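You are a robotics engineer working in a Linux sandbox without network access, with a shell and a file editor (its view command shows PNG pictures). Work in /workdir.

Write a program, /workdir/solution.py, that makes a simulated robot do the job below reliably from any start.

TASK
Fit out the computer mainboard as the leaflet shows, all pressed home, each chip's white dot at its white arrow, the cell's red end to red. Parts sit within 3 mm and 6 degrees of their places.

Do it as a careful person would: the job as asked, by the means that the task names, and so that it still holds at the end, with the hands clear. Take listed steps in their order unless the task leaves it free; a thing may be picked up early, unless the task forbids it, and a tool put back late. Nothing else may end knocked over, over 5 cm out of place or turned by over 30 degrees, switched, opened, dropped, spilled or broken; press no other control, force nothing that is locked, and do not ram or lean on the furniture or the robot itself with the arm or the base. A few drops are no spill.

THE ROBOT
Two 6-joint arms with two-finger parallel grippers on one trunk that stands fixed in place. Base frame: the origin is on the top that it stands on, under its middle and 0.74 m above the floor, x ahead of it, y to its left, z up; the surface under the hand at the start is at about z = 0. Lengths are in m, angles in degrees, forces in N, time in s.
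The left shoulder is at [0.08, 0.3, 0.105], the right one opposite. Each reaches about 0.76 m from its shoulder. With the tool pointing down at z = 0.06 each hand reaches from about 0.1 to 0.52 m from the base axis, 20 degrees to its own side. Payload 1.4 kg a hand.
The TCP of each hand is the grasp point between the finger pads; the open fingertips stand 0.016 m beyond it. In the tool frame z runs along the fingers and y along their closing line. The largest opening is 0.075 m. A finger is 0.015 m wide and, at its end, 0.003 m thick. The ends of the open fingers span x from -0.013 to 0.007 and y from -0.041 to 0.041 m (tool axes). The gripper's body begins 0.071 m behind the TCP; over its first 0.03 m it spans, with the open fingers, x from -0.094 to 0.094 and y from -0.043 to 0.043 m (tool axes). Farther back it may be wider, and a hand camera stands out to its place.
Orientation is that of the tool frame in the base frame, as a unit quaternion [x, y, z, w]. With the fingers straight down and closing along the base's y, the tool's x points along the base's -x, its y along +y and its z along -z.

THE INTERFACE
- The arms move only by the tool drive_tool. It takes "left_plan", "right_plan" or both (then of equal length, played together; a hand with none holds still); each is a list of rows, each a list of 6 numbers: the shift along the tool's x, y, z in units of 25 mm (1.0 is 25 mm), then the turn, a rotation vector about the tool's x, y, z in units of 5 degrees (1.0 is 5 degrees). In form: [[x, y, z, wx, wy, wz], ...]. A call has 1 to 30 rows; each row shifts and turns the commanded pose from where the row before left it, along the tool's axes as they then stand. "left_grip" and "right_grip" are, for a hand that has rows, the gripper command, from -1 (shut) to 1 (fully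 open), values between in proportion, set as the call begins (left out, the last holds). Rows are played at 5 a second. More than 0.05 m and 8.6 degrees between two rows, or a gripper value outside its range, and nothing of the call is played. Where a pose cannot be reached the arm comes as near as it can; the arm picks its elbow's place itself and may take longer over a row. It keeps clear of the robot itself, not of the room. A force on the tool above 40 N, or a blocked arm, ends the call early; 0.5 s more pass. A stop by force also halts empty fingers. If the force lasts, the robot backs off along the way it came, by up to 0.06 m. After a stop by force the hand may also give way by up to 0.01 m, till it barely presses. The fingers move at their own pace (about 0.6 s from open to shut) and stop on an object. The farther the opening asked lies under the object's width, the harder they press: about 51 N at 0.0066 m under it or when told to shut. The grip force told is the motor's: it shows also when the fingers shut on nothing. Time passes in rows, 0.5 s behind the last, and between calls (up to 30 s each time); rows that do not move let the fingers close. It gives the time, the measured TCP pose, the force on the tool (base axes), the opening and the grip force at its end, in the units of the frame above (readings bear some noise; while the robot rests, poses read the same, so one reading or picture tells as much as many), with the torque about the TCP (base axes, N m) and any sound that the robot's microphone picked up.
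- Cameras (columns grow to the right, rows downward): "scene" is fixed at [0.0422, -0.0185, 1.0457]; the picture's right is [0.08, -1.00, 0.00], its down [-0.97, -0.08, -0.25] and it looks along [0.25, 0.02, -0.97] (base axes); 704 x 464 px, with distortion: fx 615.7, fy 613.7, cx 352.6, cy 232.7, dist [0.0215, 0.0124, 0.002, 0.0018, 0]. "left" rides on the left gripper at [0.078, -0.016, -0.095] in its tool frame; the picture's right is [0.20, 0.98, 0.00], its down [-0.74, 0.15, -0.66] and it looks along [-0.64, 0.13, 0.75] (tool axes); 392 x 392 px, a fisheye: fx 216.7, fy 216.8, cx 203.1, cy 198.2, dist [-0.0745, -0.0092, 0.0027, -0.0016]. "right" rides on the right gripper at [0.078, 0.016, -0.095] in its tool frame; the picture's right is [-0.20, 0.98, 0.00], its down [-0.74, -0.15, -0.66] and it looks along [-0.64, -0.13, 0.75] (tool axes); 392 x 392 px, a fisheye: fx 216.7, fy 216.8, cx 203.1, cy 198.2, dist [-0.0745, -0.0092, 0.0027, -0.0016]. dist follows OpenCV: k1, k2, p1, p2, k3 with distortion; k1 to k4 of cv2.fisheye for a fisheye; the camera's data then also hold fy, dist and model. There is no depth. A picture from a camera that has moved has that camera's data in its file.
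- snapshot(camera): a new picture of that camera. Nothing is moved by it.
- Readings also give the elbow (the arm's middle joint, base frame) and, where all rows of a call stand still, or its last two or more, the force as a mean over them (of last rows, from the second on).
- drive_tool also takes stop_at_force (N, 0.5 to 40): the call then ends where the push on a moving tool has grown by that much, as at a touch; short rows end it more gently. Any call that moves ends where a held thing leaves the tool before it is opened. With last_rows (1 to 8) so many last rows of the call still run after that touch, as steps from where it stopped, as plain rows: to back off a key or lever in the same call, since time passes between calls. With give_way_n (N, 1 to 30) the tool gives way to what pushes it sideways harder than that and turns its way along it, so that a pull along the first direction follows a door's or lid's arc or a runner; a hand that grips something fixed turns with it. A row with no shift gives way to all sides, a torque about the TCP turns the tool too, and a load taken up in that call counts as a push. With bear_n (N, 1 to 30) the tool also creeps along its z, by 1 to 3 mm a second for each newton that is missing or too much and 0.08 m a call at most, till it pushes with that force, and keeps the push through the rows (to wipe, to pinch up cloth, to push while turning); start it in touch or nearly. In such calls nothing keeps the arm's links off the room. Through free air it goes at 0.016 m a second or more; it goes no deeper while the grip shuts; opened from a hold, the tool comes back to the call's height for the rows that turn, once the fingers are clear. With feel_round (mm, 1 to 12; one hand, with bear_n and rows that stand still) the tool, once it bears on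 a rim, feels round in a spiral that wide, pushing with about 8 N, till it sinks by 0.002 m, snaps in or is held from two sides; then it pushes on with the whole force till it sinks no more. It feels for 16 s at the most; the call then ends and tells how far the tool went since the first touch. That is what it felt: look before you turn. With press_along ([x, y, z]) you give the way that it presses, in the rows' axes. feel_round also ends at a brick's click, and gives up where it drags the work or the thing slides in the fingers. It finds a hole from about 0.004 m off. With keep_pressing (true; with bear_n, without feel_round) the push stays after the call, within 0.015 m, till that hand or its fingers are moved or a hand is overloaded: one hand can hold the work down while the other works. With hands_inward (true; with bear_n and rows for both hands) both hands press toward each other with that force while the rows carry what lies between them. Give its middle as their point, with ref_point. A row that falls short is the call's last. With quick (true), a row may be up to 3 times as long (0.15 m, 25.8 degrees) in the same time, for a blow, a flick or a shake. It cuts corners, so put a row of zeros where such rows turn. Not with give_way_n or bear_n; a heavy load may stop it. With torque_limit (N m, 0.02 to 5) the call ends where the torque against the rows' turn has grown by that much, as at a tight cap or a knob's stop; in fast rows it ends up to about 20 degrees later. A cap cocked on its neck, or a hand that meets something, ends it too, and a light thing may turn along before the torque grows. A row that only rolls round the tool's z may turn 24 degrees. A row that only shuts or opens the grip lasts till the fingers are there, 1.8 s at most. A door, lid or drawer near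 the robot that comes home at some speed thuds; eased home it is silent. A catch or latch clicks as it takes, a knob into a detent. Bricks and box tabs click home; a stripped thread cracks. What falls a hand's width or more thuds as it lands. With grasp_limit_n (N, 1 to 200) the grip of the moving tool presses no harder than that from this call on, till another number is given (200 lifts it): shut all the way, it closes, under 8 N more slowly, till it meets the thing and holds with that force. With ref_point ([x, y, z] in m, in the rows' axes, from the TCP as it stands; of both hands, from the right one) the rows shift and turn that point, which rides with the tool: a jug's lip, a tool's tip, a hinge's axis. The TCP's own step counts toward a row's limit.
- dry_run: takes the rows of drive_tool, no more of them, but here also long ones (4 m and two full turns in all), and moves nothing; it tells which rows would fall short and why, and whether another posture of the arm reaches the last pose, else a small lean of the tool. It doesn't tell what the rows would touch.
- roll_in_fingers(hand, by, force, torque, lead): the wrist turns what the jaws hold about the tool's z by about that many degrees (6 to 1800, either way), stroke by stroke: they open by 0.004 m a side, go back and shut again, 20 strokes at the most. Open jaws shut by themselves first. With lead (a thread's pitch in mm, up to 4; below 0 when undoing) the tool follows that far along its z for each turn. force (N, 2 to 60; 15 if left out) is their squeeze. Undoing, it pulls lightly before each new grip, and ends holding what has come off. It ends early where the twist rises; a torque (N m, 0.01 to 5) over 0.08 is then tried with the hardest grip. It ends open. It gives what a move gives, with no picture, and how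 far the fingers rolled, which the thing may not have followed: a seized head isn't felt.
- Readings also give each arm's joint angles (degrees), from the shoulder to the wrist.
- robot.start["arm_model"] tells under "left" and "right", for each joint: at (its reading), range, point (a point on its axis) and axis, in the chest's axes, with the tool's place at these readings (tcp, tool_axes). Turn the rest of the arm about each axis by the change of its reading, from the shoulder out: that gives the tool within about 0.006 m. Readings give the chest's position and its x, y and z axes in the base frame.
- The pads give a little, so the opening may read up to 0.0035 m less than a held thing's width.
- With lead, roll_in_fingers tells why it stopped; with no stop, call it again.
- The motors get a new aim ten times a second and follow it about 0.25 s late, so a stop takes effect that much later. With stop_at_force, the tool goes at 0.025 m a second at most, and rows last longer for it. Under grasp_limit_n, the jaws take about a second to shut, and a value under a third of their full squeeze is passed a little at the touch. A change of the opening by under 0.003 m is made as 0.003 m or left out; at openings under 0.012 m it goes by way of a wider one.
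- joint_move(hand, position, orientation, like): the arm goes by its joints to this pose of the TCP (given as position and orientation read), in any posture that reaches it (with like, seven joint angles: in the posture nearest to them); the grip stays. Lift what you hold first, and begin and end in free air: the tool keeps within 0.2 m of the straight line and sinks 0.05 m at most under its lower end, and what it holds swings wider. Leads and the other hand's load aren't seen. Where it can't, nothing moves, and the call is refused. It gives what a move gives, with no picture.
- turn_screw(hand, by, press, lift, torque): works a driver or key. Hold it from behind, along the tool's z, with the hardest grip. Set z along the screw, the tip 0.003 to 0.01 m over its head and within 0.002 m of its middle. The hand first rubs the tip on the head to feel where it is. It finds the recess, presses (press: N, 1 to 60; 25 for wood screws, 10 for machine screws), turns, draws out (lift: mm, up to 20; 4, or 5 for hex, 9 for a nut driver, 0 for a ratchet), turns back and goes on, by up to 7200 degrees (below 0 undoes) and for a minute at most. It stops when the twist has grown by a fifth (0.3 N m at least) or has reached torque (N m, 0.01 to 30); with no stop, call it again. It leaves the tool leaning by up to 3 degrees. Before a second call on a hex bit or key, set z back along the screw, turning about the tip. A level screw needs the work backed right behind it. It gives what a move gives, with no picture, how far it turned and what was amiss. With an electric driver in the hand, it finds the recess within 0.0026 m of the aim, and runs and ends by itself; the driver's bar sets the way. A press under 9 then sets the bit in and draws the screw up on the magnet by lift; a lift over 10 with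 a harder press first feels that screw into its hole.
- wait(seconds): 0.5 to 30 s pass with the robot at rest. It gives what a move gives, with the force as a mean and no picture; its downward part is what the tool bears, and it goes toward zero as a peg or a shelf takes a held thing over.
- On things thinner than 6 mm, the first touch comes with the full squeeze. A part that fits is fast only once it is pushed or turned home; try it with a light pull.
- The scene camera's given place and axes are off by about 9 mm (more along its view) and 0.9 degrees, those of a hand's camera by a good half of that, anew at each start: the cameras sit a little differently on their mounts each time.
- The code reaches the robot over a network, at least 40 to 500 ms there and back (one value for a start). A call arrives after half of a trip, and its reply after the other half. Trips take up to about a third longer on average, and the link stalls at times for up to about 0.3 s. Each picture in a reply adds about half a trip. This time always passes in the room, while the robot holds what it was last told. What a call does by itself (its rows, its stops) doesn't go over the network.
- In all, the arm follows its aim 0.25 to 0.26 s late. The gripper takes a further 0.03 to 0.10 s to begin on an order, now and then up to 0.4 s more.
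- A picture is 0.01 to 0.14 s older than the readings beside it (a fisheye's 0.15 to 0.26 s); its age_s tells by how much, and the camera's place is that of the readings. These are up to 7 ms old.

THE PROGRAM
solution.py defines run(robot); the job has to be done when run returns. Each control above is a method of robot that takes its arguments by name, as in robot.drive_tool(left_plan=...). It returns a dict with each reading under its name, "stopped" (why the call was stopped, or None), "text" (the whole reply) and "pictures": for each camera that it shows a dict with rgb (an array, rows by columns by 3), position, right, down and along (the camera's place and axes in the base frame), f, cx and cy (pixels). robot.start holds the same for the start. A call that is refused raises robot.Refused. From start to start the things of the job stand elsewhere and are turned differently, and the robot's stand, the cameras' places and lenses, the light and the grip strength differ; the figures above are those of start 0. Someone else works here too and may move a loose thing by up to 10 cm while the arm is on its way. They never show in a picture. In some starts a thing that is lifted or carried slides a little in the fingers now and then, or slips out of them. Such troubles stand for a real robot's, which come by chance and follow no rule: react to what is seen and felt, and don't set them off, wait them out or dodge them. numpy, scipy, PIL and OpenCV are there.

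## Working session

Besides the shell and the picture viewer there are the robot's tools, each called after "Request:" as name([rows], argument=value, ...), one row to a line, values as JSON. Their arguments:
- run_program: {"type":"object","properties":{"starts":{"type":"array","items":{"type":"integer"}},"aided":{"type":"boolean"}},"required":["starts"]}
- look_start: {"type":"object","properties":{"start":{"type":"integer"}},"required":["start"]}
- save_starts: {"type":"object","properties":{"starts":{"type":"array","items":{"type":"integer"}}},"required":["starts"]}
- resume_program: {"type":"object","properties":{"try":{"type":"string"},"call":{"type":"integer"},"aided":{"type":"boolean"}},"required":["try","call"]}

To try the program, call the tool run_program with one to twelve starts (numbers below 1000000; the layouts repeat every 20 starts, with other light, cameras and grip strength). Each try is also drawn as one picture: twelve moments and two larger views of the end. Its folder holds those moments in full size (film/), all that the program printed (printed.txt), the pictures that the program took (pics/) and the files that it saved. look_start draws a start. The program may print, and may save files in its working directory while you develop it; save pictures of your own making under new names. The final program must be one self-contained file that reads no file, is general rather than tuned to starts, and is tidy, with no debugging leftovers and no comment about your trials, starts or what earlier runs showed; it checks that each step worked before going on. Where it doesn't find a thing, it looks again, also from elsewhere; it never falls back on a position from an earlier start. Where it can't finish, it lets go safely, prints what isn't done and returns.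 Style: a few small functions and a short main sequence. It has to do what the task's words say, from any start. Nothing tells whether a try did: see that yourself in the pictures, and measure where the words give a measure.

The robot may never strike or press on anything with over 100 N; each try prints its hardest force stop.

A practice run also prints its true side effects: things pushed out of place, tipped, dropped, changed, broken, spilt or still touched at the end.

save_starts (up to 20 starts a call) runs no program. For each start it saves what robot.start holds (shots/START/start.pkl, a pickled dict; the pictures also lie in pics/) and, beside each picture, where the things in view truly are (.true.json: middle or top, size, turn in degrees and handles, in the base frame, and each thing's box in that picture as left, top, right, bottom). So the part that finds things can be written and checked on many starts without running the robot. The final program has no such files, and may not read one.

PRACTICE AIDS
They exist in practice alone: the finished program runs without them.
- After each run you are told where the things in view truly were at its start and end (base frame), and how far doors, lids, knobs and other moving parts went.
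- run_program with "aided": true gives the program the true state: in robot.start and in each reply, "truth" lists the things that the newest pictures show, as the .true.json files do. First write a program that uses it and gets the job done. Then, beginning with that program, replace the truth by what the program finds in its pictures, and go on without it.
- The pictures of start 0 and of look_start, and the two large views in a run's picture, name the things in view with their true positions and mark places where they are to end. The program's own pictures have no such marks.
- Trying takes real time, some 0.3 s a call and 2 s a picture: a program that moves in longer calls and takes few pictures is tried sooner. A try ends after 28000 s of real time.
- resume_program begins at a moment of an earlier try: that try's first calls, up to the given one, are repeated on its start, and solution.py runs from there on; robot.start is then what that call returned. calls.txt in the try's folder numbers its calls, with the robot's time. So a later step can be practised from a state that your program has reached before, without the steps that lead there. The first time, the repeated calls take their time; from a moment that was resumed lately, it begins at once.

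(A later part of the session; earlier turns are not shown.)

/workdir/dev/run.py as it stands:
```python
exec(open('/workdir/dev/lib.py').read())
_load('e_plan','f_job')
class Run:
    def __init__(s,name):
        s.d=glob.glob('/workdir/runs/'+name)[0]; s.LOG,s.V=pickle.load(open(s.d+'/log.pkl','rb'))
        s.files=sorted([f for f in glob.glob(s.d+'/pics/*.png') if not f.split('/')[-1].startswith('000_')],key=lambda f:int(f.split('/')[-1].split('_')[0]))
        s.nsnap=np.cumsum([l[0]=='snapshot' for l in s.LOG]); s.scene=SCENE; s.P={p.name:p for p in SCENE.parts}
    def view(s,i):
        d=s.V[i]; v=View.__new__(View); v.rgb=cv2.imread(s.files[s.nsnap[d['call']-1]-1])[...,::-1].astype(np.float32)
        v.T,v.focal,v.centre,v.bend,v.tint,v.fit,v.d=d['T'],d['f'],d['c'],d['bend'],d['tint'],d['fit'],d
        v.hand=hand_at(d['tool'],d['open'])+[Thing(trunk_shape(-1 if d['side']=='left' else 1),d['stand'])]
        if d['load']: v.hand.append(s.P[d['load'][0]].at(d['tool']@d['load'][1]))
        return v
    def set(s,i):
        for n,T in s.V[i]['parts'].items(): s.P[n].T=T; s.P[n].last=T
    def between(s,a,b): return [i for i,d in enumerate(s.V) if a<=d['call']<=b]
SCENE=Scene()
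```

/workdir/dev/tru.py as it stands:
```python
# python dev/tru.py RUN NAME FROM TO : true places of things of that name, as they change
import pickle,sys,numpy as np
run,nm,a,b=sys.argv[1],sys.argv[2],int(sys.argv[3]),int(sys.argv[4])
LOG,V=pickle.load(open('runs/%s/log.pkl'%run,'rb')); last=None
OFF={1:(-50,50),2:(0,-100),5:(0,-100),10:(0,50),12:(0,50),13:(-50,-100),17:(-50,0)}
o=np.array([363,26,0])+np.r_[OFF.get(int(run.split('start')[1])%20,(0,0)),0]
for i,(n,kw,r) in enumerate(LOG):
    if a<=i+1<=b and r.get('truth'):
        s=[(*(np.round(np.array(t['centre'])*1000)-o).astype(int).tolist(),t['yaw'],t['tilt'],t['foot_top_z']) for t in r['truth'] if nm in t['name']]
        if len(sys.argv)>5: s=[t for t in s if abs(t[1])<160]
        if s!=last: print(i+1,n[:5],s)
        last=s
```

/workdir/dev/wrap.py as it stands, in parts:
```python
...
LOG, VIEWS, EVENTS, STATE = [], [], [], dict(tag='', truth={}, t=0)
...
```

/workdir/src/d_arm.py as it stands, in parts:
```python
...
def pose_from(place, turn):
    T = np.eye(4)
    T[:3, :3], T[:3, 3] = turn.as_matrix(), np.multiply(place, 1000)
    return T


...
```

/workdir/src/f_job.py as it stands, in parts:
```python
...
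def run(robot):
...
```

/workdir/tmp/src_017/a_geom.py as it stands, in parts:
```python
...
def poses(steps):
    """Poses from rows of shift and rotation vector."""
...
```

```bash
cd /workdir && sed -n 365,392p runs/018_start91/trace.txt | cut -c1-200; python dev/tru.py 018_start91 cell 530 704 | cut -c1-150 | head -60; grep -n "TEXT" runs/018_start91/trace.txt | tail -12 | cut -c1-200
```

```text
[535 910s]   look 84 r [-51. -25.  74.] corr [ 0.6 -0.   0.3  0.  -0.2 -0. ] fit 0.73  cpu 0.2
[535 910s]   quality fuse [0.1]
[535 910s] ===== cell
[535 910s] PLAN cell right from (114.7 -235.5 26.9 yaw -0 tilt 0) to (52.1 -68.1 38.2 yaw -0 tilt 0) w 24 slant 8/8 yaw -0 tip 3.5 cpu 1.1
[537 916s]   look 85 r [ 108. -235.   75.] corr [-1.3 -0.1 -0.3  0.1 -0.1 -0.1] fit 0.68  cpu 0.1
[537 916s]   recheck [ 0.11  0.06  0.   -0.   -0.    0.06] ['0.75/33', '0.75/33'] q [0.52]
[539 919s]   look 86 r [ 111. -235.   58.] corr [-0.1  0.3 -0.1  0.1  0.  -0.1] fit 0.69  cpu 0.1
[539 919s]   recheck [-0.02  0.03  0.    0.    0.   -0.06] ['0.72/32', '0.72/32'] q [0.55]
[542 924s]   settle n=3 [-0.73  0.28 -3.51 -0.03  0.3  -0.11]
[547 932s]   settle n=5 [ 0.23 -0.32 -0.24 -0.05 -0.16 -0.03]
[549 936s]  picked o 23.8
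[552 941s]   look 87 r [ 48. -68.  67.] corr [ 0.4 -0.6 -0.1 -0.   0.  -0. ] fit 0.74  cpu 0.2
[552 941s]   in hand [-0.31  0.14 -0.03 -0.01 -0.12  0.  ] ['0.68/32', '0.62/29', '0.71/33'] o 23.8
[555 947s]   settle n=3 [ 0.25  0.07  1.14  0.01 -0.22  0.19]
[556 947s]   look 88 r [ 50. -68.  72.] corr [ 0.3 -0.2  0.1 -0.1 -0.  -0. ] fit 0.74  cpu 0.2
[556 947s]   in hand [-0.27  0.03 -0.06 -0.01 -0.1  -0.  ] ['0.61/28', '0.65/30', '0.66/30'] o 23.8
[566 964s]   settle n=10 [-0.32 -0.16  1.13 -0.17  0.1   0.03]
[567 966s]   set_on True n=11 [ 0.12  0.17  4.52  0.18 -0.25 -0.08]
[568 968s]    TEXT heard: snap
[568 968s]    press [ 0.08 -0.49 -0.86  0.06 -0.36 -0.09] F [-0.2 -0.5  8.6] o 23.8
[569 971s]    press [-0.16 -1.36 -1.52 -0.39 -0.12 -0.19] F [-0.5  0.1 17.5] o 23.8
[570 974s]    press [ 0.24 -0.26 -0.52 -0.05 -0.24 -0.06] F [-3.7 -2.1  0.2] o 23.8
[573 977s]   look 89 r [ 48. -68.  78.] corr [-0.5  0.3  0.   0.1  0.   0.1] fit 0.74  cpu 0.2
[573 977s]   quality cell [0.54]
[573 977s] ===== modulator
[575 981s]   look 90 r [ 146. -264.   78.] corr [ 0.1 -0.1  0.3  0.1  0.   0.1] fit 0.62  cpu 0.1
[577 986s]   look 91 r [ 145. -280.   75.] corr [ 0.3  0.3  0.7 -0.  -0.1 -0. ] fit 0.73  cpu 0.1
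[579 992s]   look 92 r [ 148. -261.   75.] corr [-0.2 -0.8 -0.4 -0.1 -0.1 -0.1] fit 0.53  cpu 0.2
530 drive [(114, -235, 27, -90.0, 11, [0.019, 0.036])]
549 drive [(113, -236, 52, -90.0, 10, [0.043, 0.06])]
550 drive [(50, -68, 58, -90.0, 10, [0.049, 0.066])]
551 drive [(50, -68, 48, -90.0, 10, [0.04, 0.057])]
553 drive [(51, -69, 48, -90.0, 11, [0.039, 0.056])]
554 drive [(52, -68, 50, -90.0, 11, [0.041, 0.058])]
555 drive [(52, -68, 53, -90.0, 11, [0.044, 0.061])]
557 drive [(53, -67, 52, -90.0, 11, [0.043, 0.06])]
558 drive [(51, -68, 47, -90.0, 11, [0.038, 0.055])]
560 drive [(51, -68, 47, -90.0, 11, [0.039, 0.056])]
562 drive [(52, -67, 50, -90.0, 11, [0.041, 0.058])]
563 drive [(52, -67, 49, -90.0, 11, [0.04, 0.057])]
565 drive [(51, -68, 49, -90.0, 11, [0.041, 0.058])]
566 drive [(51, -68, 49, -90.0, 11, [0.04, 0.057])]
567 drive [(52, -68, 43, -90.0, 11, [0.035, 0.052])]
568 drive [(52, -68, 38, -90.0, 11, [0.03, 0.047])]
704 drive [(52, -69, 44, -90.0, 39, [0.03, 0.059])]
175:[259 457s]    TEXT heard: snap
199:[299 527s]    TEXT heard: snap
222:[330 575s]    TEXT heard: snap
244:[367 635s]    TEXT heard: snap
266:[397 682s]    TEXT heard: snap
316:[462 785s]    TEXT heard: snap | stopped in row 5 (right hand): the force on the tool passed its limit at 40 N (the readings are from after the stop); the commanded pose is now the measured one
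338:[492 835s]    TEXT heard: snap
361:[530 902s]    TEXT heard: snap
383:[568 968s]    TEXT heard: snap
474:[649 1150s]    TEXT heard: snap
510:[699 1240s]    TEXT heard: snap
517:[704 1252s]    TEXT heard: pop
```

```bash
cd /workdir && sed -n 296,318p runs/018_start91/trace.txt | cut -c1-200; echo ...; sed -n 474,520p runs/018_start91/trace.txt | cut -c1-200; cat > tmp/t61.py <<'E'
exec(open('dev/run.py').read())
R=Run('018_start91')
for i in range(698,704):
    n,kw,r=R.LOG[i]
    print(i+1,n,{k:(len(v) if isinstance(v,list) else v) for k,v in kw.items()})
    if n=='drive_tool':
        for s in ('left','right'): print('   ',s,np.array(r[s+'_joint angles'])[[0,1,3,4,5,6]],np.array(r[s+'_position'])*1000,r[s+'_opening'])
print(np.array(list(R.LOG[703][1].values())[0])*[25,25,25,5,5,5])
E
python tmp/t61.py | cut -c1-200
```

```text
[437 738s]   in hand [ 0.04  0.04  0.02 -0.01  0.05 -0.02] ['0.63/31', '0.62/31', '0.62/31'] o 2.7
[440 744s]   settle n=3 [-0.09 -0.49  0.34 -0.    0.11 -0.38]
[441 746s]   set_on True n=4 [-0.6  -0.94  2.43  0.15 -0.05 -0.2 ]
[442 748s]    press [-0.79 -0.38  1.92  0.24  0.04 -0.25] F [2.4 2.5 9.9] o 2.7
[443 751s]    press [-1.14 -0.32  1.61  0.32  0.12 -0.24] F [ 0.5 -0.1 18.7] o 2.7
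[444 753s]    press [-1.5  -0.76  1.37  0.23  0.2  -0.22] F [-0.1 -0.4 25.9] o 2.7
[445 755s]    press [-3.21 -1.85 -3.26 -0.48  0.93 -0.29] F [-0.2 -0.4 29.8] o 2.7
[446 758s]    press [-0.83 -1.34  2.38 -0.01 -0.05 -0.2 ] F [-2.2 -0.6  1.3] o 2.7
[447 758s]   look 71 r [-46. -96.  59.] corr [ 0.1  0.3  0.2  0.1 -0.2  0. ] fit 0.68  cpu 0.2
[447 758s]   in hand [-0.12 -0.12 -0.07  0.    0.08 -0.08] ['0.58/40', '0.58/40', '0.37/35'] o 2.7
[449 760s]   look 72 r [-45. -95.  72.] corr [-0.2  0.1 -0.3 -0.   0.1 -0.1] fit 0.72  cpu 0.2
[449 760s]   in hand [-0.05  0.06  0.    0.01 -0.01  0.05] ['0.63/27', '0.54/26', '0.54/26'] o 2.7
[452 766s]   settle n=3 [-0.57 -0.24 -2.14 -0.2   0.3   0.19]
[453 766s]   look 73 r [-45. -96.  64.] corr [ 0.2 -0.2  0.  -0.   0.  -0. ] fit 0.69  cpu 0.2
[453 766s]   in hand [0.11 0.01 0.05 0.01 0.04 0.01] ['0.69/36', '0.69/36', '0.68/37'] o 2.7
[457 774s]   settle n=4 [ 0.16 -0.27 -0.04  0.08  0.13 -0.09]
[458 776s]   set_on True n=5 [ 0.29 -0.3   5.35  0.17 -0.11 -0.15]
[459 778s]    press [-0.37  1.38  2.59  0.33 -0.11 -0.04] F [ 1.   0.6 11.2] o 2.7
[460 781s]    press [-0.8   1.25  1.34  0.33  0.05 -0.  ] F [ 0.8  0.6 19.3] o 2.7
[461 783s]    press [-1.72  1.19  0.47  0.41  0.3  -0.05] F [-0.3 -1.5 26.1] o 2.7
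[462 785s]    TEXT heard: snap | stopped in row 5 (right hand): the force on the tool passed its limit at 40 N (the readings are from after the stop); the commanded pose is now the measured one
[462 785s]    press [-1.28  0.59 -0.3   0.39  0.28  0.26] F [ 0.2 -1.   2.7] o 2.7
[463 786s]    press [-1.18  0.89 -0.5   0.47  0.36  0.27] F [-0.5 -1.   1.9] o 2.7
...
[649 1150s]    TEXT heard: snap
[649 1150s]    press [ 0.23 -0.82 -1.96 -1.11 -0.2  -0.41] F [ 2.7  1.3 16.9] o 26.9
[650 1152s]    press [ 0.95  1.9  -0.4  -0.24 -0.26 -0.23] F [1.8 0.2 3.9] o 26.9
[653 1156s]   look 108 r [  52. -122.   73.] corr [-0.1  0.3  0.3  0.1 -0.1 -0.1] fit 0.52  cpu 0.2
[653 1156s]   quality modulator [0.59]
[653 1156s] ===== heat sink
[655 1163s]   look 109 r [ -26. -352.   86.] corr [ 0.5  0.2  0.3 -0.2 -0.4  0.1] fit 0.75  cpu 0.1
[657 1168s]   look 110 r [ -23. -346.   87.] corr [ 0.1 -0.5 -0.4 -0.3 -0.1 -0.1] fit 0.64  cpu 0.1
[659 1172s]   look 111 r [ -27. -333.   86.] corr [ 0.4  0.4 -0.2 -0.1 -0.2 -0.1] fit 0.55  cpu 0.2
[659 1172s]   lying heat sink (-33.7 -344.4 23.2 yaw 137 tilt 0) q 0.58 cpu 0.6
[659 1172s]   measured q 0.55 0.80/1152 (-33.4 -344.4 23.2 yaw 136 tilt 1)
[659 1172s]   measured q 0.56 0.81/1154 (-33.4 -344.4 23.3 yaw 136 tilt 1)
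[659 1172s]   measured q 0.55 0.81/1154 (-33.4 -344.4 23.2 yaw 136 tilt 1)
[659 1172s]   measured q 0.33 0.23/75 (-33.8 -350.9 23.9 yaw 135 tilt 90)
[659 1172s]   measured q 0.12 0.35/204 (-36.3 -347.5 26.9 yaw 137 tilt 179)
[659 1172s]   measured q 0.30 0.35/96 (-32.8 -344.6 23.4 yaw 136 tilt 90)
[659 1172s]   measured q 0.55 0.80/1153 (-33.4 -344.4 23.3 yaw 136 tilt 1)
[659 1172s]   measured q 0.51 0.65/1061 (-30.6 -341.6 23.3 yaw 136 tilt 1)
[659 1172s]   measured q 0.50 0.71/1114 (-36.2 -347.4 23.2 yaw 136 tilt 1)
[659 1172s]  inspect True 0.71/1114 (-33.4 -344.4 23.3 yaw 136 tilt 1)
[667 1172s] PLAN heat sink right from (-33.3 -344.5 32.2 yaw 136 tilt 1) to (48.0 30.0 51.0 yaw 180 tilt 0) w 19 slant 24/24 yaw 90 tip -9.7 cpu 0.8
[669 1184s]   look 112 r [ -39. -348.   68.] corr [-0.8 -0.2 -0.  -0.2  0.1  0.1] fit 0.57  cpu 0.2
[669 1184s]   recheck [ 0.04 -0.04 -0.01  0.    0.   -0.32] ['0.61/344', '0.24/191'] q [0.4]
[671 1187s]   look 113 r [ -39. -349.   51.] corr [-0.2 -0.7 -0.1 -0.1 -0.1  0. ] fit 0.53  cpu 0.2
[671 1187s]   recheck [ 0.03 -0.03 -0.01  0.    0.   -0.17] ['0.58/305', '0.19/118'] q [0.34]
[672 1190s]   settle n=1 [-0.71 -0.96 -0.65  0.33  0.32 -0.21]
[675 1194s]   settle n=3 [-0.23 -0.64 -0.11  0.31 -0.11  0.  ]
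[677 1198s]  picked o 18.0
[680 1205s]   look 114 r [45. 22. 63.] corr [-0.6 -0.  -0.7 -0.3  0.2  0.1] fit 0.64  cpu 0.2
[680 1205s]   in hand [ 0.37  0.17  0.68  0.04 -1.    0.37] ['0.60/277', '0.52/267', '0.58/270'] o 18.0
[683 1211s]   settle n=3 [ 0.37  0.47  0.02 -0.1   0.28  0.02]
[684 1211s]   look 115 r [49. 25. 65.] corr [ 0.  -0.7 -0.7 -0.1  0.1 -0.1] fit 0.67  cpu 0.1
[684 1211s]   in hand [ 0.17 -0.07  0.34 -0.04 -0.28  0.1 ] ['0.84/286', '0.80/284', '0.83/282'] o 18.0
[696 1231s]   settle n=12 [-0.14  0.78  2.78 -0.06 -0.15 -0.04]
[697 1233s]   set_on True n=13 [-0.13 -0.35  1.63 -0.3  -0.23 -0.03]
[698 1236s]    press [-0.56 -0.92  0.18 -0.54  0.04 -0.1 ] F [-1.9 -2.1  8.2] o 18.0
[699 1240s]    TEXT heard: snap
[699 1240s]    press [-1.85 -2.3  -2.18 -0.8   0.29 -0.09] F [-1.8 -1.8 17.3] o 18.0
[700 1242s]    press [-1.5   0.33  0.01 -0.05  0.37 -0.03] F [0.9 0.1 3.8] o 18.0
[703 1246s]   look 116 r [46. 23. 72.] corr [-0.3 -2.  -1.7 -0.1  0.1 -0. ] fit 0.56  cpu 0.2
[703 1246s]   quality heat sink [0.16]
[703 1246s] ===== parking
[703 1246s] ===== parking
[704 1252s]    TEXT heard: pop
699 drive_tool {'right_plan': 12}
    left [ 0.6 26.1 72.9 82.7 89.8  0.5] [396.3 295.5 124. ] 0.0248
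    right [ 41.1  52.1  45.5  73.1  72.6 -45.8] [414.7  35.7  50.5] 0.018
700 drive_tool {'right_plan': 8}
    left [ 0.6 26.1 72.9 82.7 89.8  0.5] [396.3 295.5 124. ] 0.0248
    right [ 41.1  52.   45.3  72.8  72.  -45.8] [415.2  38.2  52.5] 0.018
701 drive_tool {'right_plan': 3, 'right_grip': -0.248}
    left [ 0.6 26.1 72.9 82.7 89.8  0.5] [396.3 295.5 124. ] 0.0248
    right [ 41.1  52.   45.3  72.8  72.  -45.8] [415.1  38.3  52.4] 0.0279
702 drive_tool {'right_plan': 4}
    left [ 0.6 26.1 72.9 82.7 89.8  0.5] [396.3 295.5 124. ] 0.0248
    right [ 41.   58.1  29.8  84.1  71.9 -45.7] [415.3  38.2  69.8] 0.0279
703 snapshot {'camera': 'right'}
704 drive_tool {'right_plan': 19}
    left [ 0.6 26.1 72.9 82.7 89.8  0.5] [396.3 295.5 124. ] 0.0248
    right [ 0.6 27.  72.7 82.9 89.9  0.7] [ 396.8 -295.9  120.3] 0.0279
[[  4.72  -0.84  11.76  -1.17   1.14   0.75]
 [ 11.05   0.02  -6.44   0.72   0.54   3.36]
 [ 12.1    0.52  -5.76   0.73   0.51   3.36]
 [ 23.24  -1.7  -11.87   1.44   0.99   6.73]
 [ 23.07  -4.72 -11.38   1.43   0.94   6.74]
 [ 22.52  -7.68 -10.86   1.41   0.89   6.74]
 [ 21.61 -10.54 -10.29   1.39   0.84   6.75]
 [ 20.35 -13.26  -9.69   1.37   0.81   6.75]
 [ 18.77 -15.79  -9.07   1.36   0.78   6.75]
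 [ 16.89 -18.1   -8.43   1.34   0.75   6.74]
 [ 14.75 -20.15  -7.77   1.33   0.73   6.74]
 [ 12.36 -21.92  -7.11   1.32   0.71   6.73]
 [  9.78 -23.38  -6.45   1.31   0.7    6.72]
 [  7.05 -24.51  -5.8    1.3    0.68   6.71]
 [  4.19 -25.29  -5.17   1.3    0.68   6.69]
 [  0.     0.     0.    -0.     0.     0.  ]
 [  0.     0.     0.    -0.     0.     0.  ]
 [  0.     0.     0.     0.     0.     0.  ]
 [  0.     0.     0.     0.     0.     0.  ]]
```

View /workdir/runs/018_start91/film.png

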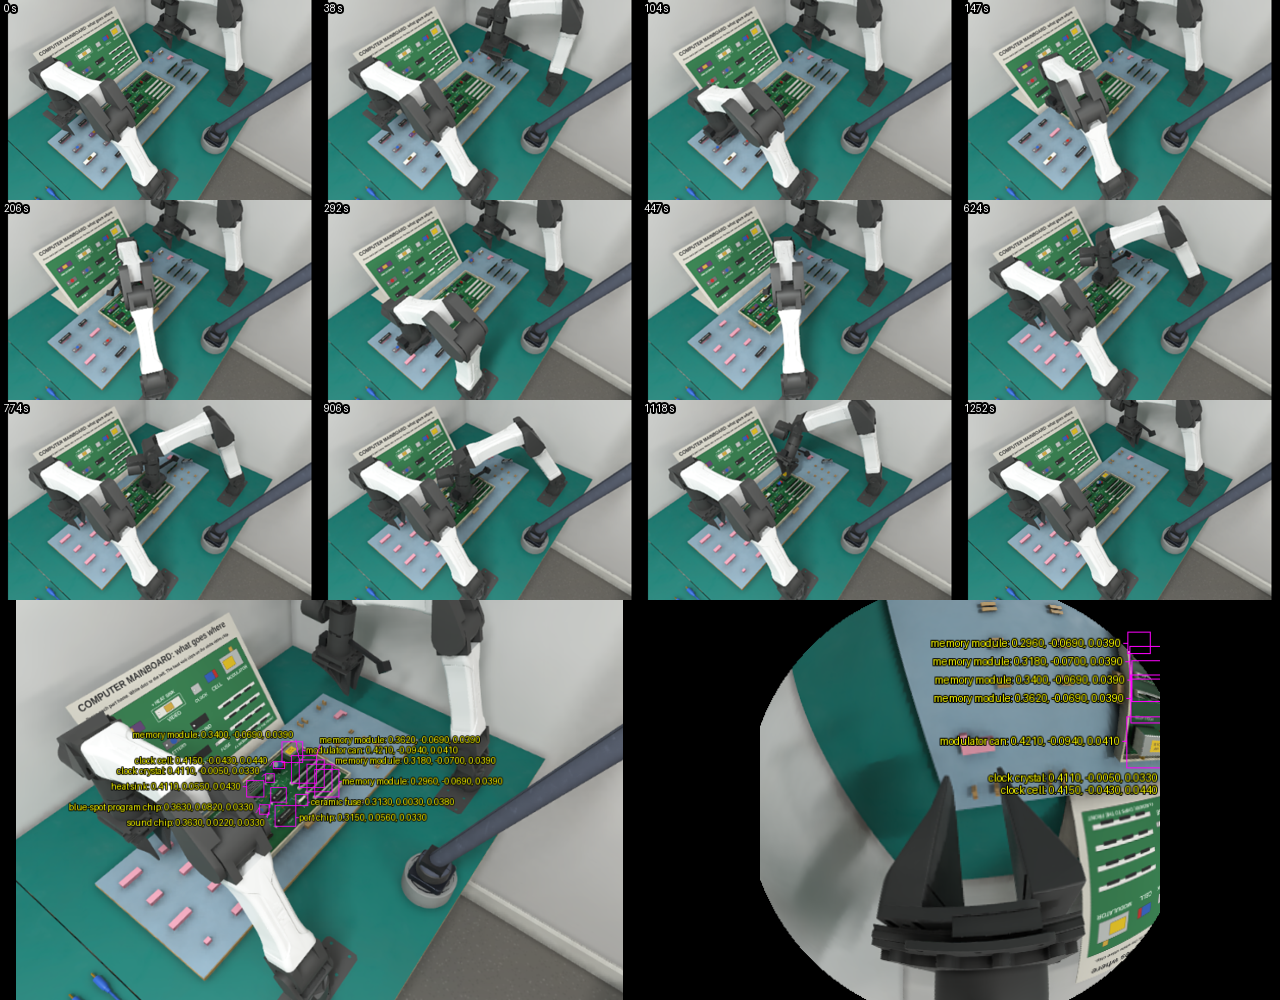

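```bash
cd /workdir && grep -n "pop\|thud\|crack" runs/01[0-8]*/trace.txt | cut -c1-170 | head -30; cat > tmp/t62.py <<'E'
exec(open('dev/run.py').read())
import sys
rows=[]
for d in sorted(glob.glob('runs/01[78]_*')):
    R=Run(d.split('/')[-1])
    cmd={}
    for i,(n,kw,r) in enumerate(R.LOG):
        if n!='drive_tool': continue
        side='left' if 'left_plan' in kw else 'right'
        T=pose_from(r[side+'_position'],Rotation.from_quat(r[side+'_orientation']))
        if side not in cmd or r['stopped'] or 'commanded pose is now' in r['text']:
            cmd[side]=T if r['stopped'] else None
            if cmd[side] is None: del cmd[side]
        plan=np.array(kw[side+'_plan'])*[25,25,25,5,5,5]
        j=np.array(r[side+'_joint angles'])[[0,1,3,4,5,6]]
        prev=cmd.get(side+'T')
        cmd[side+'T']=T
        if prev is None: continue
        M=np.eye(4)
        for p in plan: M=M@poses(p)
        rows.append((norm(M[:3,3]),j[2],((prev@M)-T)[2,3],(T-prev)[2,3],np.array(r[side+'_ft_force'])[2]))
rows=np.array(rows)
long=rows[rows[:,0]>100]
for lo,hi in ((20,45),(45,60),(60,80),(80,100),(100,130)):
    m=long[(long[:,1]>lo)&(long[:,1]<=hi)]
    if len(m): print(lo,hi,len(m),np.percentile(m[:,2],[1,10,50,90,99]).round(1))
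E
python tmp/t62.py
```

```text
runs/013_start15/trace.txt:81:[103 144s]    TEXT heard: pop
runs/013_start16/trace.txt:188:[216 387s]    TEXT heard: pop
runs/013_start17/trace.txt:83:[115 185s]    TEXT heard: pop
runs/013_start6/trace.txt:123:[145 212s]    TEXT heard: pop
runs/014_start20/trace.txt:105:[151 214s]    TEXT heard: pop
runs/014_start22/trace.txt:332:[444 656s]    TEXT heard: pop
runs/015_start43/trace.txt:175:[220 308s]    TEXT heard: pop
runs/015_start45/trace.txt:118:[142 238s]    TEXT heard: pop
runs/016_start49/trace.txt:123:[169 269s]    TEXT heard: pop
runs/016_start49/trace.txt:189:[262 413s]    TEXT heard: pop
runs/016_start63/trace.txt:85:[107 172s]    TEXT heard: pop
runs/017_start82/trace.txt:109:[143 221s]    TEXT heard: pop
runs/017_start93/trace.txt:103:[144 239s]    TEXT heard: pop
runs/017_start93/trace.txt:204:[270 438s]    TEXT heard: pop
runs/017_start98/trace.txt:203:[291 402s]    TEXT heard: pop
runs/018_start91/trace.txt:517:[704 1252s]    TEXT heard: pop
20 45 61 [-8.1 -5.6 -3.5 -0.6  2.3]
45 60 107 [ -6.3  -5.2  -2.5   1.2 108.8]
60 80 385 [-6.4 -4.5 -1.8  1.1  4.2]
80 100 228 [-6.3 -3.9 -1.9  1.   3.3]
100 130 307 [-5.3 -3.6 -1.5  1.1  2.5]
```

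```bash
cd /workdir && for x in "013_start15 81" "013_start16 188" "014_start22 332" "015_start43 175" "016_start49 123" "016_start49 189" "017_start82 109" "017_start93 103" "017_start93 204" "017_start98 203"; do set -- $x; echo "--- $1"; sed -n "$(( $2 - 4 )),$(( $2 + 3 ))p" runs/$1/trace.txt | cut -c1-130; done
```

```text
--- 013_start15
[100 137s]    press [-0.32 -0.41  0.36  0.02  0.13 -0.23] F [-2.8  1.9  8.1] o 14.8
[101 140s]    press [-0.82 -0.48 -0.71 -0.15  0.13 -0.24] F [-2.2  1.7 17.6] o 14.8
[102 142s]    TEXT heard: snap
[102 142s]    press [-1.82  0.52 -2.38  0.34  0.62 -0.21] F [-1.2  0.2 25.6] o 14.8
[103 144s]    TEXT heard: pop
[103 144s]    press [-0.    0.03  1.7  -0.22 -0.44 -0.39] F [ 1.4 -1.3  3.1] o 14.8
[104 144s]   look 22 l [48. 31. 50.] corr [-0.2 -0.1  0.1 -0.  -0.   0. ] fit 0.81  cpu 0.1
[104 144s]   in hand [0.04 0.03 0.16 0.01 0.13 0.1 ] ['1.00/104', '1.00/104'] o 14.8
--- 013_start16
[213 379s]   set_on True n=2 [ 0.02  0.    1.18 -0.07 -0.   -0.03]
[214 382s]    press [-0.68 -0.43 -0.4   0.09  0.16 -0.02] F [-1.7  1.8  9.7] o 14.8
[215 385s]    TEXT heard: snap
[215 385s]    press [-1.16 -1.09 -2.51  0.02  0.24 -0.02] F [-0.6  1.  17.2] o 14.8
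[216 387s]    TEXT heard: pop
[216 387s]    press [-0.39 -0.19  0.23 -0.15 -0.24 -0.03] F [ 1.1 -2.   2. ] o 14.8
[217 387s]   look 45 l [-0. -3. 49.] corr [ 0.2  0.2  0.   0.1 -0.1  0. ] fit 0.76  cpu 0.1
[217 387s]   in hand [-0.03  0.02 -0.02  0.   -0.06  0.  ] ['1.00/25', '1.00/25'] o 14.8
--- 014_start22
[441 650s]    press [-0.77 -0.92 -0.18 -0.73 -0.15 -0.13] F [ 1.3 -0.9  8.3] o 14.7
[442 653s]    press [-1.35 -1.18 -1.08 -0.73 -0.14 -0.29] F [-0.4  1.1 15.3] o 14.7
[443 655s]    TEXT heard: snap
[443 655s]    press [-1.58 -0.89 -2.18 -0.81 -0.07 -0.22] F [ 1.2 -1.7 23.9] o 14.7
[444 656s]    TEXT heard: pop
[444 656s]    press [-1.    0.51  0.22 -0.48 -0.23 -0.15] F [-0.7  1.3  3.7] o 14.7
[445 656s]   look 77 l [-49. 109.  49.] corr [ 0.5 -0.6  0.6 -0.  -0.1 -0. ] fit 0.75  cpu 0.1
[445 656s]   in hand [-0.01  0.02 -0.   -0.    0.02 -0.02] ['1.00/24', '1.00/24'] o 14.7
--- 015_start43
[217 301s]    press [-0.68 -0.65 -0.32 -0.09  0.29  0.01] F [ 1.6 -1.  10.8] o 14.9
[218 303s]    press [-1.09 -0.94 -1.63 -0.1   0.29 -0.03] F [-2.4  2.9 16.2] o 14.9
[219 305s]    TEXT heard: snap
[219 305s]    press [-1.39 -1.03 -2.83 -0.09  0.29 -0.12] F [-0.7  1.5 25. ] o 14.9
[220 308s]    TEXT heard: pop
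[220 308s]    press [-0.16 -0.45  1.15 -0.09 -0.19 -0.14] F [ 1.1 -1.4  2.6] o 14.9
[221 308s]   look 42 l [ 0. -3. 49.] corr [ 0.1  0.4  0.   0.  -0.1  0. ] fit 0.79  cpu 0.2
[221 308s]   in hand [ 0.01 -0.02  0.01  0.   -0.04 -0.01] ['1.00/25', '1.00/25'] o 14.9
--- 016_start49
[166 262s]    press [-1.22  0.43 -0.92 -0.01  0.13  0.03] F [-1.1  0.6 16.1] o 10.8
[167 264s]    press [-2.65  1.24 -3.47  0.3   0.63  0.08] F [-0.  -0.2 23.3] o 10.8
[168 266s]    TEXT heard: snap
[168 266s]    press [-3.48  1.87 -7.38  0.86  1.2   0.15] F [ 0.1 -0.4 28.1] o 10.8
[169 269s]    TEXT heard: pop
[169 269s]    press [-0.82 -0.18  1.36 -0.34 -0.03  0.1 ] F [-0.4  0.9  1.5] o 10.8
[170 269s]   look 30 l [ 47. -29.  51.] corr [ 0.4  0.3  0.4 -0.1 -0.1  0.1] fit 0.75  cpu 0.1
[170 269s]   in hand [ 0.06  0.05  0.02 -0.    0.02  0.01] ['0.80/17', '0.80/17'] o 10.8
--- 016_start49
[259 407s]   set_on True n=13 [ 0.24  0.1   2.35 -0.1  -0.36 -0.01]
[260 409s]    press [-0.47 -0.29  0.73 -0.11  0.13 -0.06] F [ 0.4 -0.4  9.7] o 14.7
[261 412s]    TEXT heard: snap
[261 412s]    press [-0.83 -0.02 -0.5  -0.03  0.21 -0.05] F [ 1.4 -1.4 18.3] o 14.7
[262 413s]    TEXT heard: pop
[262 413s]    press [ 0.02  0.03  1.14  0.05 -0.35 -0.09] F [ 4.2 -2.9  2.7] o 14.7
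[263 413s]   look 44 l [-1. 57. 50.] corr [-0.3 -0.1 -0.3 -0.1  0.1 -0. ] fit 0.78  cpu 0.2
[263 413s]   in hand [-0.03  0.04  0.    0.    0.01  0.05] ['0.67/41', '0.57/37'] o 14.7
--- 017_start82
[140 211s]   set_on True n=5 [ 0.09 -0.23  3.34 -0.12 -0.16 -0.15]
[141 215s]    press [-0.53  2.52 -2.62  0.78  0.08 -0.2 ] F [-3.2  2.6  6. ] o 10.6
[142 218s]    TEXT heard: snap
[142 218s]    press [-1.86  3.99 -5.56  1.47  0.58 -0.17] F [-1.1  1.5 15.2] o 10.6
[143 221s]    TEXT heard: pop
[143 221s]    press [ 0.1   1.57 -1.01  0.72  0.02 -0.07] F [-9.7  9.2 -2.6] o 10.6
[144 221s]   look 27 l [ 48. -21.  51.] corr [-0.3 -0.3  0.7 -0.1  0.1 -0.1] fit 0.75  cpu 0.2
[144 221s]   in hand [ 0.1  -0.01  0.06 -0.   -0.05 -0.  ] ['0.45/16', '0.70/19'] o 10.6
--- 017_start93
[141 229s]   set_on True n=13 [-0.41 -0.35  2.26  0.15  0.08 -0.16]
[142 233s]    press [-1.05  0.36 -0.91  0.23  0.35 -0.07] F [ 2.3 -2.9  9. ] o 10.6
[143 236s]    TEXT heard: snap
[143 236s]    press [-1.48  1.75 -3.31  0.71  0.5  -0.08] F [ 0.4 -1.4 15.4] o 10.6
[144 239s]    TEXT heard: pop
[144 239s]    press [ 0.32  0.32  1.1   0.23  0.32 -0.23] F [ 3.1 -3.7  1.2] o 10.6
[145 239s]   look 27 l [ 48. -24.  51.] corr [-0.1 -0.3  0.1 -0.2  0.   0.1] fit 0.75  cpu 0.1
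[145 239s]   in hand [ 0.01 -0.09  0.06  0.01  0.07  0.  ] ['0.78/22', '0.83/22'] o 10.6
--- 017_start93
[267 429s]    press [-2.05  0.46  0.12  0.32  0.24  0.19] F [-0.6  2.6  8.3] o 50.8
[268 432s]    press [-2.76  1.32 -1.44  0.55  0.47  0.06] F [ 0.  -0.7 17.7] o 50.8
[269 435s]    TEXT heard: snap
[269 435s]    press [-5.58  3.02 -5.72  1.    1.5   0.1 ] F [-0.9  3.4 22.9] o 50.8
[270 438s]    TEXT heard: pop
[270 438s]    press [-1.84 -0.38  0.8  -0.04  0.47  0.3 ] F [0.4 0.7 1.9] o 50.8
[271 438s]   look 49 l [-49.  30.  49.] corr [ 1.7  0.7  0.1 -0.  -0.1  0.2] fit 0.84  cpu 0.1
[271 438s]   in hand [ 0.02  0.02  0.02 -0.01  0.01  0.01] ['0.96/46', '0.96/46'] o 50.8
--- 017_start98
[288 397s]    press [-0.75 -1.53 -0.66 -0.3   0.67 -0.09] F [-0.4  0.  18. ] o 14.8
[289 399s]    TEXT heard: snap
[289 399s]    press [-1.   -1.33 -1.48 -0.22  0.75 -0.08] F [-2.4  0.6 24.8] o 14.8
[290 401s]    press [-0.54 -0.34  0.66 -0.21  0.59 -0.11] F [-1.8  1.1 -1.6] o 14.8
[291 402s]    TEXT heard: pop
[292 404s] TROUBLE top press
[294 405s]   look 48 l [-46.  31.  70.] corr [ 0.2  0.5  0.3 -0.1 -0.1  0.1] fit 0.86  cpu 0.2
[300 413s]   settle n=6 [ 0.14  0.65 -0.54 -0.22  0.1   0.22]
```

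```bash
cd /workdir && for d in runs/01[5-8]_*; do s=$(grep -o "heard:[^|]*" $d/trace.txt | grep -o snap | wc -l); p=$(grep -o "heard:[^|]*" $d/trace.txt | grep -o pop | wc -l); echo -n "$(basename $d | sed s/_start/./):$((s-p))($p) "; done; echo; grep -oh "heard:[^|]*" runs/0*/trace.txt | sort | uniq -c; cat src/c_vision.py | sed -n '/^def align/,$p'
```

```text
015.40:16(0) 015.42:16(0) 015.43:16(1) 015.45:15(1) 015.47:16(0) 015.48:16(0) 015.52:16(0) 015.53:16(0) 015.54:16(0) 015.57:16(0) 015.58:16(0) 015.59:16(0) 016.41:16(0) 016.49:16(2) 016.51:16(0) 016.55:16(0) 016.62:15(0) 016.63:16(1) 016.65:16(0) 016.67:16(0) 016.68:16(0) 016.72:16(0) 016.77:16(0) 016.79:16(0) 017.62:16(0) 017.80:16(0) 017.81:16(0) 017.82:16(1) 017.84:16(0) 017.86:16(0) 017.90:16(0) 017.93:16(2) 017.94:16(0) 017.96:16(0) 017.97:16(0) 017.98:16(1) 018.102:16(0) 018.110:16(0) 018.113:16(0) 018.83:16(0) 018.85:15(0) 018.87:16(0) 018.88:16(0) 018.89:16(0) 018.91:15(1) 018.92:16(0) 018.95:16(0) 018.99:16(0) 
     19 heard: pop
   1235 heard: snap
      1 heard: snap 
def align(views, targets, scene, pivot, spread, rough=False):
    """Fit the targets to the edges in the views, by one step about the pivot with the given covariance.

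    Gives the step, its remaining covariance, and the share and number of the edge points that then fit;
    in the share, a point counts by how much it tells about the pose.
    """
    before = [t.T for t in targets]
    total = rough_step(views, targets, scene, pivot, spread) if rough else np.zeros(6)
    left, share, count = spread, 0, 0
    for reach in (4, 3, 2, 2):
        moved = pivot @ poses(total)
        for target, T in zip(targets, before):
            target.T = moved @ inv(pivot) @ T
        rows = []
        for view in views:
            points, pixels, normal, change = outline(view, targets, scene)
            if len(points):
                shifted = view.project(carry(pivot @ poses(total + 0.01 * np.eye(6)) @ inv(moved), points))
                rows.append(np.c_[((shifted - pixels) * normal).sum(2).T / 0.01,
                                  np.transpose(measure(view, pixels, normal, change, reach))])
        if not rows:
            break
        slopes, off, clear = np.vstack(rows)[:, :6], *np.vstack(rows)[:, 6:].T
        more = np.zeros(6)
        for width in reach * np.array([1, 0.5, 0.3, 0.2]):
            weight = np.clip(clear / 12, 0, 1) ** 2 / (1 + ((off - slopes @ more) / width) ** 2) ** 2
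            left = inv(slopes.T @ (slopes * weight[:, None]) + inv(spread))
            more = left @ (slopes.T @ (weight * off) - inv(spread) @ total)
        fits = (abs(off - slopes @ more) < 0.7) & (clear > 3)
        tells = (slopes @ inv(slopes.T @ slopes + np.eye(6) / 9) * slopes).sum(1)
        total, share, count = total + more, tells @ fits / tells.sum(), fits.sum()
    for target, T in zip(targets, before):
        target.T = T
    return total, left, share, count


def refit(view, thing, scene, pivot, usual, *wider):
    """A thing's pose in a view, and the fit: within the usual spread, unless one within a wider spread fits far better.

    Each wider spread comes with the least fit that it needs, and with the factor by which it has to be better.
    """
    off, _, fit, count = align([view], [thing], scene + [thing], pivot, usual)
    for spread, least, lead in wider:
        far_off, _, far_fit, far_count = align([view], [thing], scene + [thing], pivot, spread, True)
        if far_fit > least and far_fit * far_count > lead * (fit * count + 3.5):
            off, fit, count = far_off, far_fit, far_count
    return about(pivot, off) @ thing.T, fit


def spread_of(*sigmas):
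    return np.diag(np.square(sigmas, dtype=float))
```

```bash
cd /workdir && grep -c "was stopped" runs/01[3-8]*/trace.txt | grep -v ":0"; grep -h "TEXT" runs/01[3-8]*/trace.txt | grep -v "heard: snap$\|heard: pop$\|forearm" | cut -c1-190 | head -20; cat dev/tplan.py; cat dev/fake.py | head -120
```

```text
runs/013_start17/trace.txt:1
runs/014_start22/trace.txt:2
runs/014_start23/trace.txt:1
runs/014_start25/trace.txt:2
runs/016_start65/trace.txt:1
runs/017_start90/trace.txt:1
runs/018_start85/trace.txt:14
[698 1084s]    TEXT left hand out of reach, approached as far as the arm can: row 2 (row 2: joint 4 at its end (1 is at the shoulder); short by 0.004 m and 0.0 degrees)
[141 204s]    TEXT stopped in row 9 (left hand): the arm was blocked (hand on something outside); the commanded pose is now the measured one
[513 749s]    TEXT stopped in row 4 (right hand): the force on the tool passed its limit at 40 N (the readings are from after the stop); the commanded pose is now the measured one
[563 820s]    TEXT stopped in row 6 (right hand): the force on the tool passed its limit at 40 N (the readings are from after the stop); the commanded pose is now the measured one
[154 211s]    TEXT stopped in row 9 (left hand): the arm was blocked (hand on something outside); the commanded pose is now the measured one
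[298 417s]    TEXT left hand out of reach, approached as far as the arm can: row 1 (row 1: the arm can't take that pose from this posture; short by 0.0 m and 4.0 degrees)
[145 233s]    TEXT stopped in row 9 (left hand): the arm was blocked (hand on something outside); the commanded pose is now the measured one
[1 3s]    TEXT head pan, tilt: [-8.7, 56.0]
[2 4s]    TEXT head pan, tilt: [-8.7, 56.0]
[6 8s]    TEXT head pan, tilt: [-8.7, 56.0]
[8 10s]    TEXT head pan, tilt: [-8.7, 56.0]
[10 12s]    TEXT head pan, tilt: [-8.7, 56.0]
[12 15s]    TEXT head pan, tilt: [-8.7, 56.0]
[14 20s]    TEXT head pan, tilt: [-8.7, 56.0]
[17 25s]    TEXT head pan, tilt: [-8.7, 56.0]
[18 27s]    TEXT head pan, tilt: [-8.7, 56.0]
[20 29s]    TEXT head pan, tilt: [-8.7, 56.0]
[22 31s]    TEXT head pan, tilt: [-8.7, 56.0]
[24 36s]    TEXT head pan, tilt: [-8.7, 56.0]
[26 38s]    TEXT head pan, tilt: [-8.7, 56.0]
exec(open('/workdir/dev/lib.py').read()); _load('e_plan')
class R: pass
def loose_pose(scene,part,st):
    n={'can':'modulator can','sink':'heat sink'}[part.kind]
    t=[t for t in truth(st) if t['name']==n][0]; c=np.array(t['centre'])*1000-kit_of(st)
    ground=skyline(scene.known(part)); best=None; sup=np.vstack([part.looks.points,part.corners])
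    for a in range(0,360,10):
        T=pose(c[0],c[1],0,rz=t['yaw']+90)@poses([0,0,0,t['tilt']*np.cos(np.radians(a)),t['tilt']*np.sin(np.radians(a)),0])@pose(*-part.middle)
        if t['tilt']>80 and a%180!=90: continue
        P=carry(T,sup); T[2,3]+=(ground(P)-P[:,2]).max(); z=carry(T,part.middle[None])[0,2]
        if best is None or abs(z-c[2])<best[0]: best=(abs(z-c[2]),T)
    return best[1]
scene=Scene()
for st in map(int,sys.argv[1:]):
    r=R(); r.start=pickle.load(open('/workdir/shots/%d/start.pkl'%st,'rb')); arms=[Arm(r,s,scene) for s in('left','right')]
    scene.arms=arms; r.dry_run=lambda **k:{'text':''}
    for a in arms: a.stand=pose(*-kit_of(st))
    for p in scene.parts: p.T=None
    RE=[-210,-198,-218,-186,-221,-254,-210,-200,-210,-233,-209,-210,-245,-210,-210,-210,-203,-210,-220,-166]; RX=[-7,-2,0,4,4,6,-6,1,-7,3,-6,-6,-3,-6,-7,-7,-6,-7,0,-1]
    scene.fixed[-1]=Thing(stand_shape(8),pose(RX[st],RE[st]+210))
    for k,rests in RESTS.items():
        for p,T in zip([p for p in scene.parts if p.kind==k],rests): p.lay(T@HALF_TURN if p.name=='left port chip' else T)
    for p in scene.parts[-2:]: p.lay(loose_pose(scene,p,st))
    out=[]
    for p in scene.parts:
        s=p.name[:4]+p.name[-1]+':'
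        for k in range(5):
            t=time.time()
            way=plan(arms,p)
            if way is None: s+='FAIL(%.0fs)'%(time.time()-t); break
            arm,g,T=way
            H=T@g.T; yaw=np.degrees(np.arctan2(-H[0,1],H[1,1])); home=any(T is h for h in p.homes)
            s+='%s%.0f/%.0f y%.0f w%.0f tip%.1f'%(arm.side[0],slant(p.T@g.T),slant(H),yaw,g.width,(g.T@[0,0,TIP,1])[2])+('' if home else ' ->(%.0f %.0f t%.0f) '%(T[0,3],T[1,3],np.degrees(np.arccos(np.clip(T[2,2],-1,1)))))+('[%.0fs]'%(time.time()-t) if time.time()-t>2 else '')
            if not home:
                F=min(FACES,key=lambda F:-F[2,:3]@T[2,:3]); v=np.cross(F[2,:3],T[2,:3]); T=T@about(pose(*p.middle),np.r_[0,0,0,np.degrees(v)])
            p.lay(T)
            if home: break
        out.append(s)
    print(st,' | '.join(out))
# a crude stand-in: flat-colour pictures, ideal grips, snaps when near home
import sys,os,pickle,json
st=int(sys.argv[1]); TROUBLE=sys.argv[2:]; sys.argv=sys.argv[:1]
exec(open('/workdir/dev/tplan.py').read())
os.makedirs('/workdir/tmp/fake%d'%st,exist_ok=True); os.chdir('/workdir/tmp/fake%d'%st)
sys.path.insert(0,'/workdir'); import solution as S
rng=np.random.default_rng(st)
scene.fixed[-1]=Thing(stand_shape(40 if 'decoy' in TROUBLE else 0),pose(10))
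class Fake:
    class Refused(Exception): pass
    def __init__(s):
        s.start=pickle.load(open('/workdir/shots/%d/start.pkl'%st,'rb')); s.r=dict(s.start); s.pics=dict(s.start['pictures']); s.t=0
        s.arms={k:Arm(s,k,scene) for k in ('left','right')}; s.cmd={}
        for k,a in s.arms.items(): a.stand=pose(rz=-14 if 'turn' in TROUBLE else 30 if 'turn2' in TROUBLE else 0)@pose(*-kit_of(st)); a.errors[:6]=rng.normal(size=6)*[.7,.5,.5,1,1,1]; a.errors[18]=0; s.cmd[k]=a.chain(a.joints)[0]; a.mount=pose(*rng.normal(size=3)*2)@a.mount
        for k,rests in RESTS.items():
            for p,T in zip([p for p in scene.parts if p.kind==k],rests): p.lay(T@HALF_TURN if p.name=='left port chip' else T)
        for p in scene.parts[-2:]: p.lay(loose_pose(scene,p,st))
    def drop(s,p,T):
        F=min(FACES,key=lambda F:-F[2,:3]@T[2,:3]); T=T@about(pose(*p.middle),np.r_[0,0,0,np.degrees(np.cross(F[2,:3],T[2,:3]))])
        P=carry(T,np.vstack([p.looks.points,p.corners])); T[2,3]+=(skyline(scene.known(p))(P)-P[:,2]).max(); p.lay(T)
    def drive_tool(s,**kw):
        text=''
        for k,a in s.arms.items():
            if k+'_plan' not in kw: continue
            assert 1<=len(kw[k+'_plan'])<=30
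            if k+'_grip' in kw:
                want=37.5*(kw[k+'_grip']+1); tip=(a.T@[0,0,TIP-2,1])[:3]
                if want<1 and not a.part:
                    a.opening=0
                    for p in scene.parts:
                        for f in p.faces:
                            if p.T is not None and norm(carry(p.T,np.array([f.middle]))[0]-tip)<7 and abs(p.T[:3,0 if f.yaw else 1]@a.T[:3,1])>.95: a.part,a.held,a.opening,p.T=p,inv(a.T)@p.T,f.width-1.1,None
                elif want>1:
                    if a.part and want>a.opening:
                        p,a.part=a.part,None
                        if p.done: p.lay(p.seat)
                        else: s.drop(p,a.T@a.held)
                    if not a.part: a.opening=want
            for row in kw[k+'_plan']:
                assert norm(row[:3])<=2 and norm(row[3:])<=1.72,row
                s.cmd[k]=s.cmd[k]@poses(np.array(row)*[25,25,25,5,5,5]); q=a.solve(s.cmd[k],a.joints); s.t+=.2
                if not a.allows(q): print('FAKE out of reach',q); continue
                old=a.joints; a.joints=q
                if a.part:
                    for h in sorted([h for p in scene.parts if p.name[-9:]==a.part.name[-9:] or p.kind==a.part.kind=="memory" for h in p.homes],key=lambda h:norm(step(h,a.T@a.held))):
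                        if norm((a.T@a.held)[:2,3]-h[:2,3])<25 and (a.T@a.held)[2,3]<h[2,3]:
                            a.joints=old; e=step(h,a.T@a.held)
                            if not a.part.done and abs(e[:2]).max()<2 and abs(e[5])<5: a.part.done,a.part.seat,text=True,h,'heard: snap'
                            break
                if a.joints is q:
                    room=hand_room(a.T[None],a.opening+1,a.surroundings())[0]
                    if room<-1.5: print('FAKE collision',len(S.LOG),k,a.T[:3,3],room)
            if a.part and 'slip' in TROUBLE and not a.part.done and len(kw[k+'_plan'])>8 and a.T[2,3]>70 and a.part.kind!='memory' and rng.random()<.15:
                print('FAKE slip',a.part.name); p,a.part,a.opening=a.part,None,0; s.drop(p,pose(*rng.normal(size=2)*15)@a.T@a.held@pose(rz=rng.normal()*30))
            if 'move' in TROUBLE and len(kw[k+'_plan'])>8 and rng.random()<.05:
                p=rng.choice([p for p in scene.parts if p.T is not None and not p.done and p.kind!='memory'] or [None])
                if p: print('FAKE move',p.name); s.drop(p,pose(*rng.uniform(-40,40,2))@p.T@pose(rz=rng.normal()*30))
            T=a.chain(a.joints)[0]; s.r[k+'_position']=T[:3,3]/1000; s.r[k+'_orientation']=Rotation.from_matrix(T[:3,:3]).as_quat(); s.r[k+'_joint angles']=np.insert(a.joints,2,0); s.r[k+'_opening']=a.opening/1000
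        s.t+=.5
        return dict(s.r,stopped=None,text=text,time=s.t)
    def dry_run(s,**k): return {'text':''}
    def snapshot(s,camera):
        a=s.arms[camera]; v=a.put(View(s.pics[camera])); g=np.dstack(np.meshgrid(np.arange(392.),np.arange(392.)))
        things=[t for t in scene.known() if t is not scene.fixed[-1] or 'decoy' in TROUBLE]+[Thing(leaflet_shape(),pose())]+v.hand; im=0
        for d in ((-.25,-.25),(.25,.25)):
            c=cast(things,v.T[:3,3],v.rays(g+d).reshape(-1,3))[1]; im=im+np.nan_to_num(c,nan=110).reshape(392,392,3)/2
        im=cv2.GaussianBlur(im,(0,0),.6)+rng.normal(size=im.shape)*2
        return dict(s.r,text='',time=s.t,pictures={camera:dict(s.pics[camera],rgb=np.clip(im,0,255).astype(np.uint8))})
S.run(Fake()); print('FAKE not home:',[p.name for p in scene.parts if not p.done])
```

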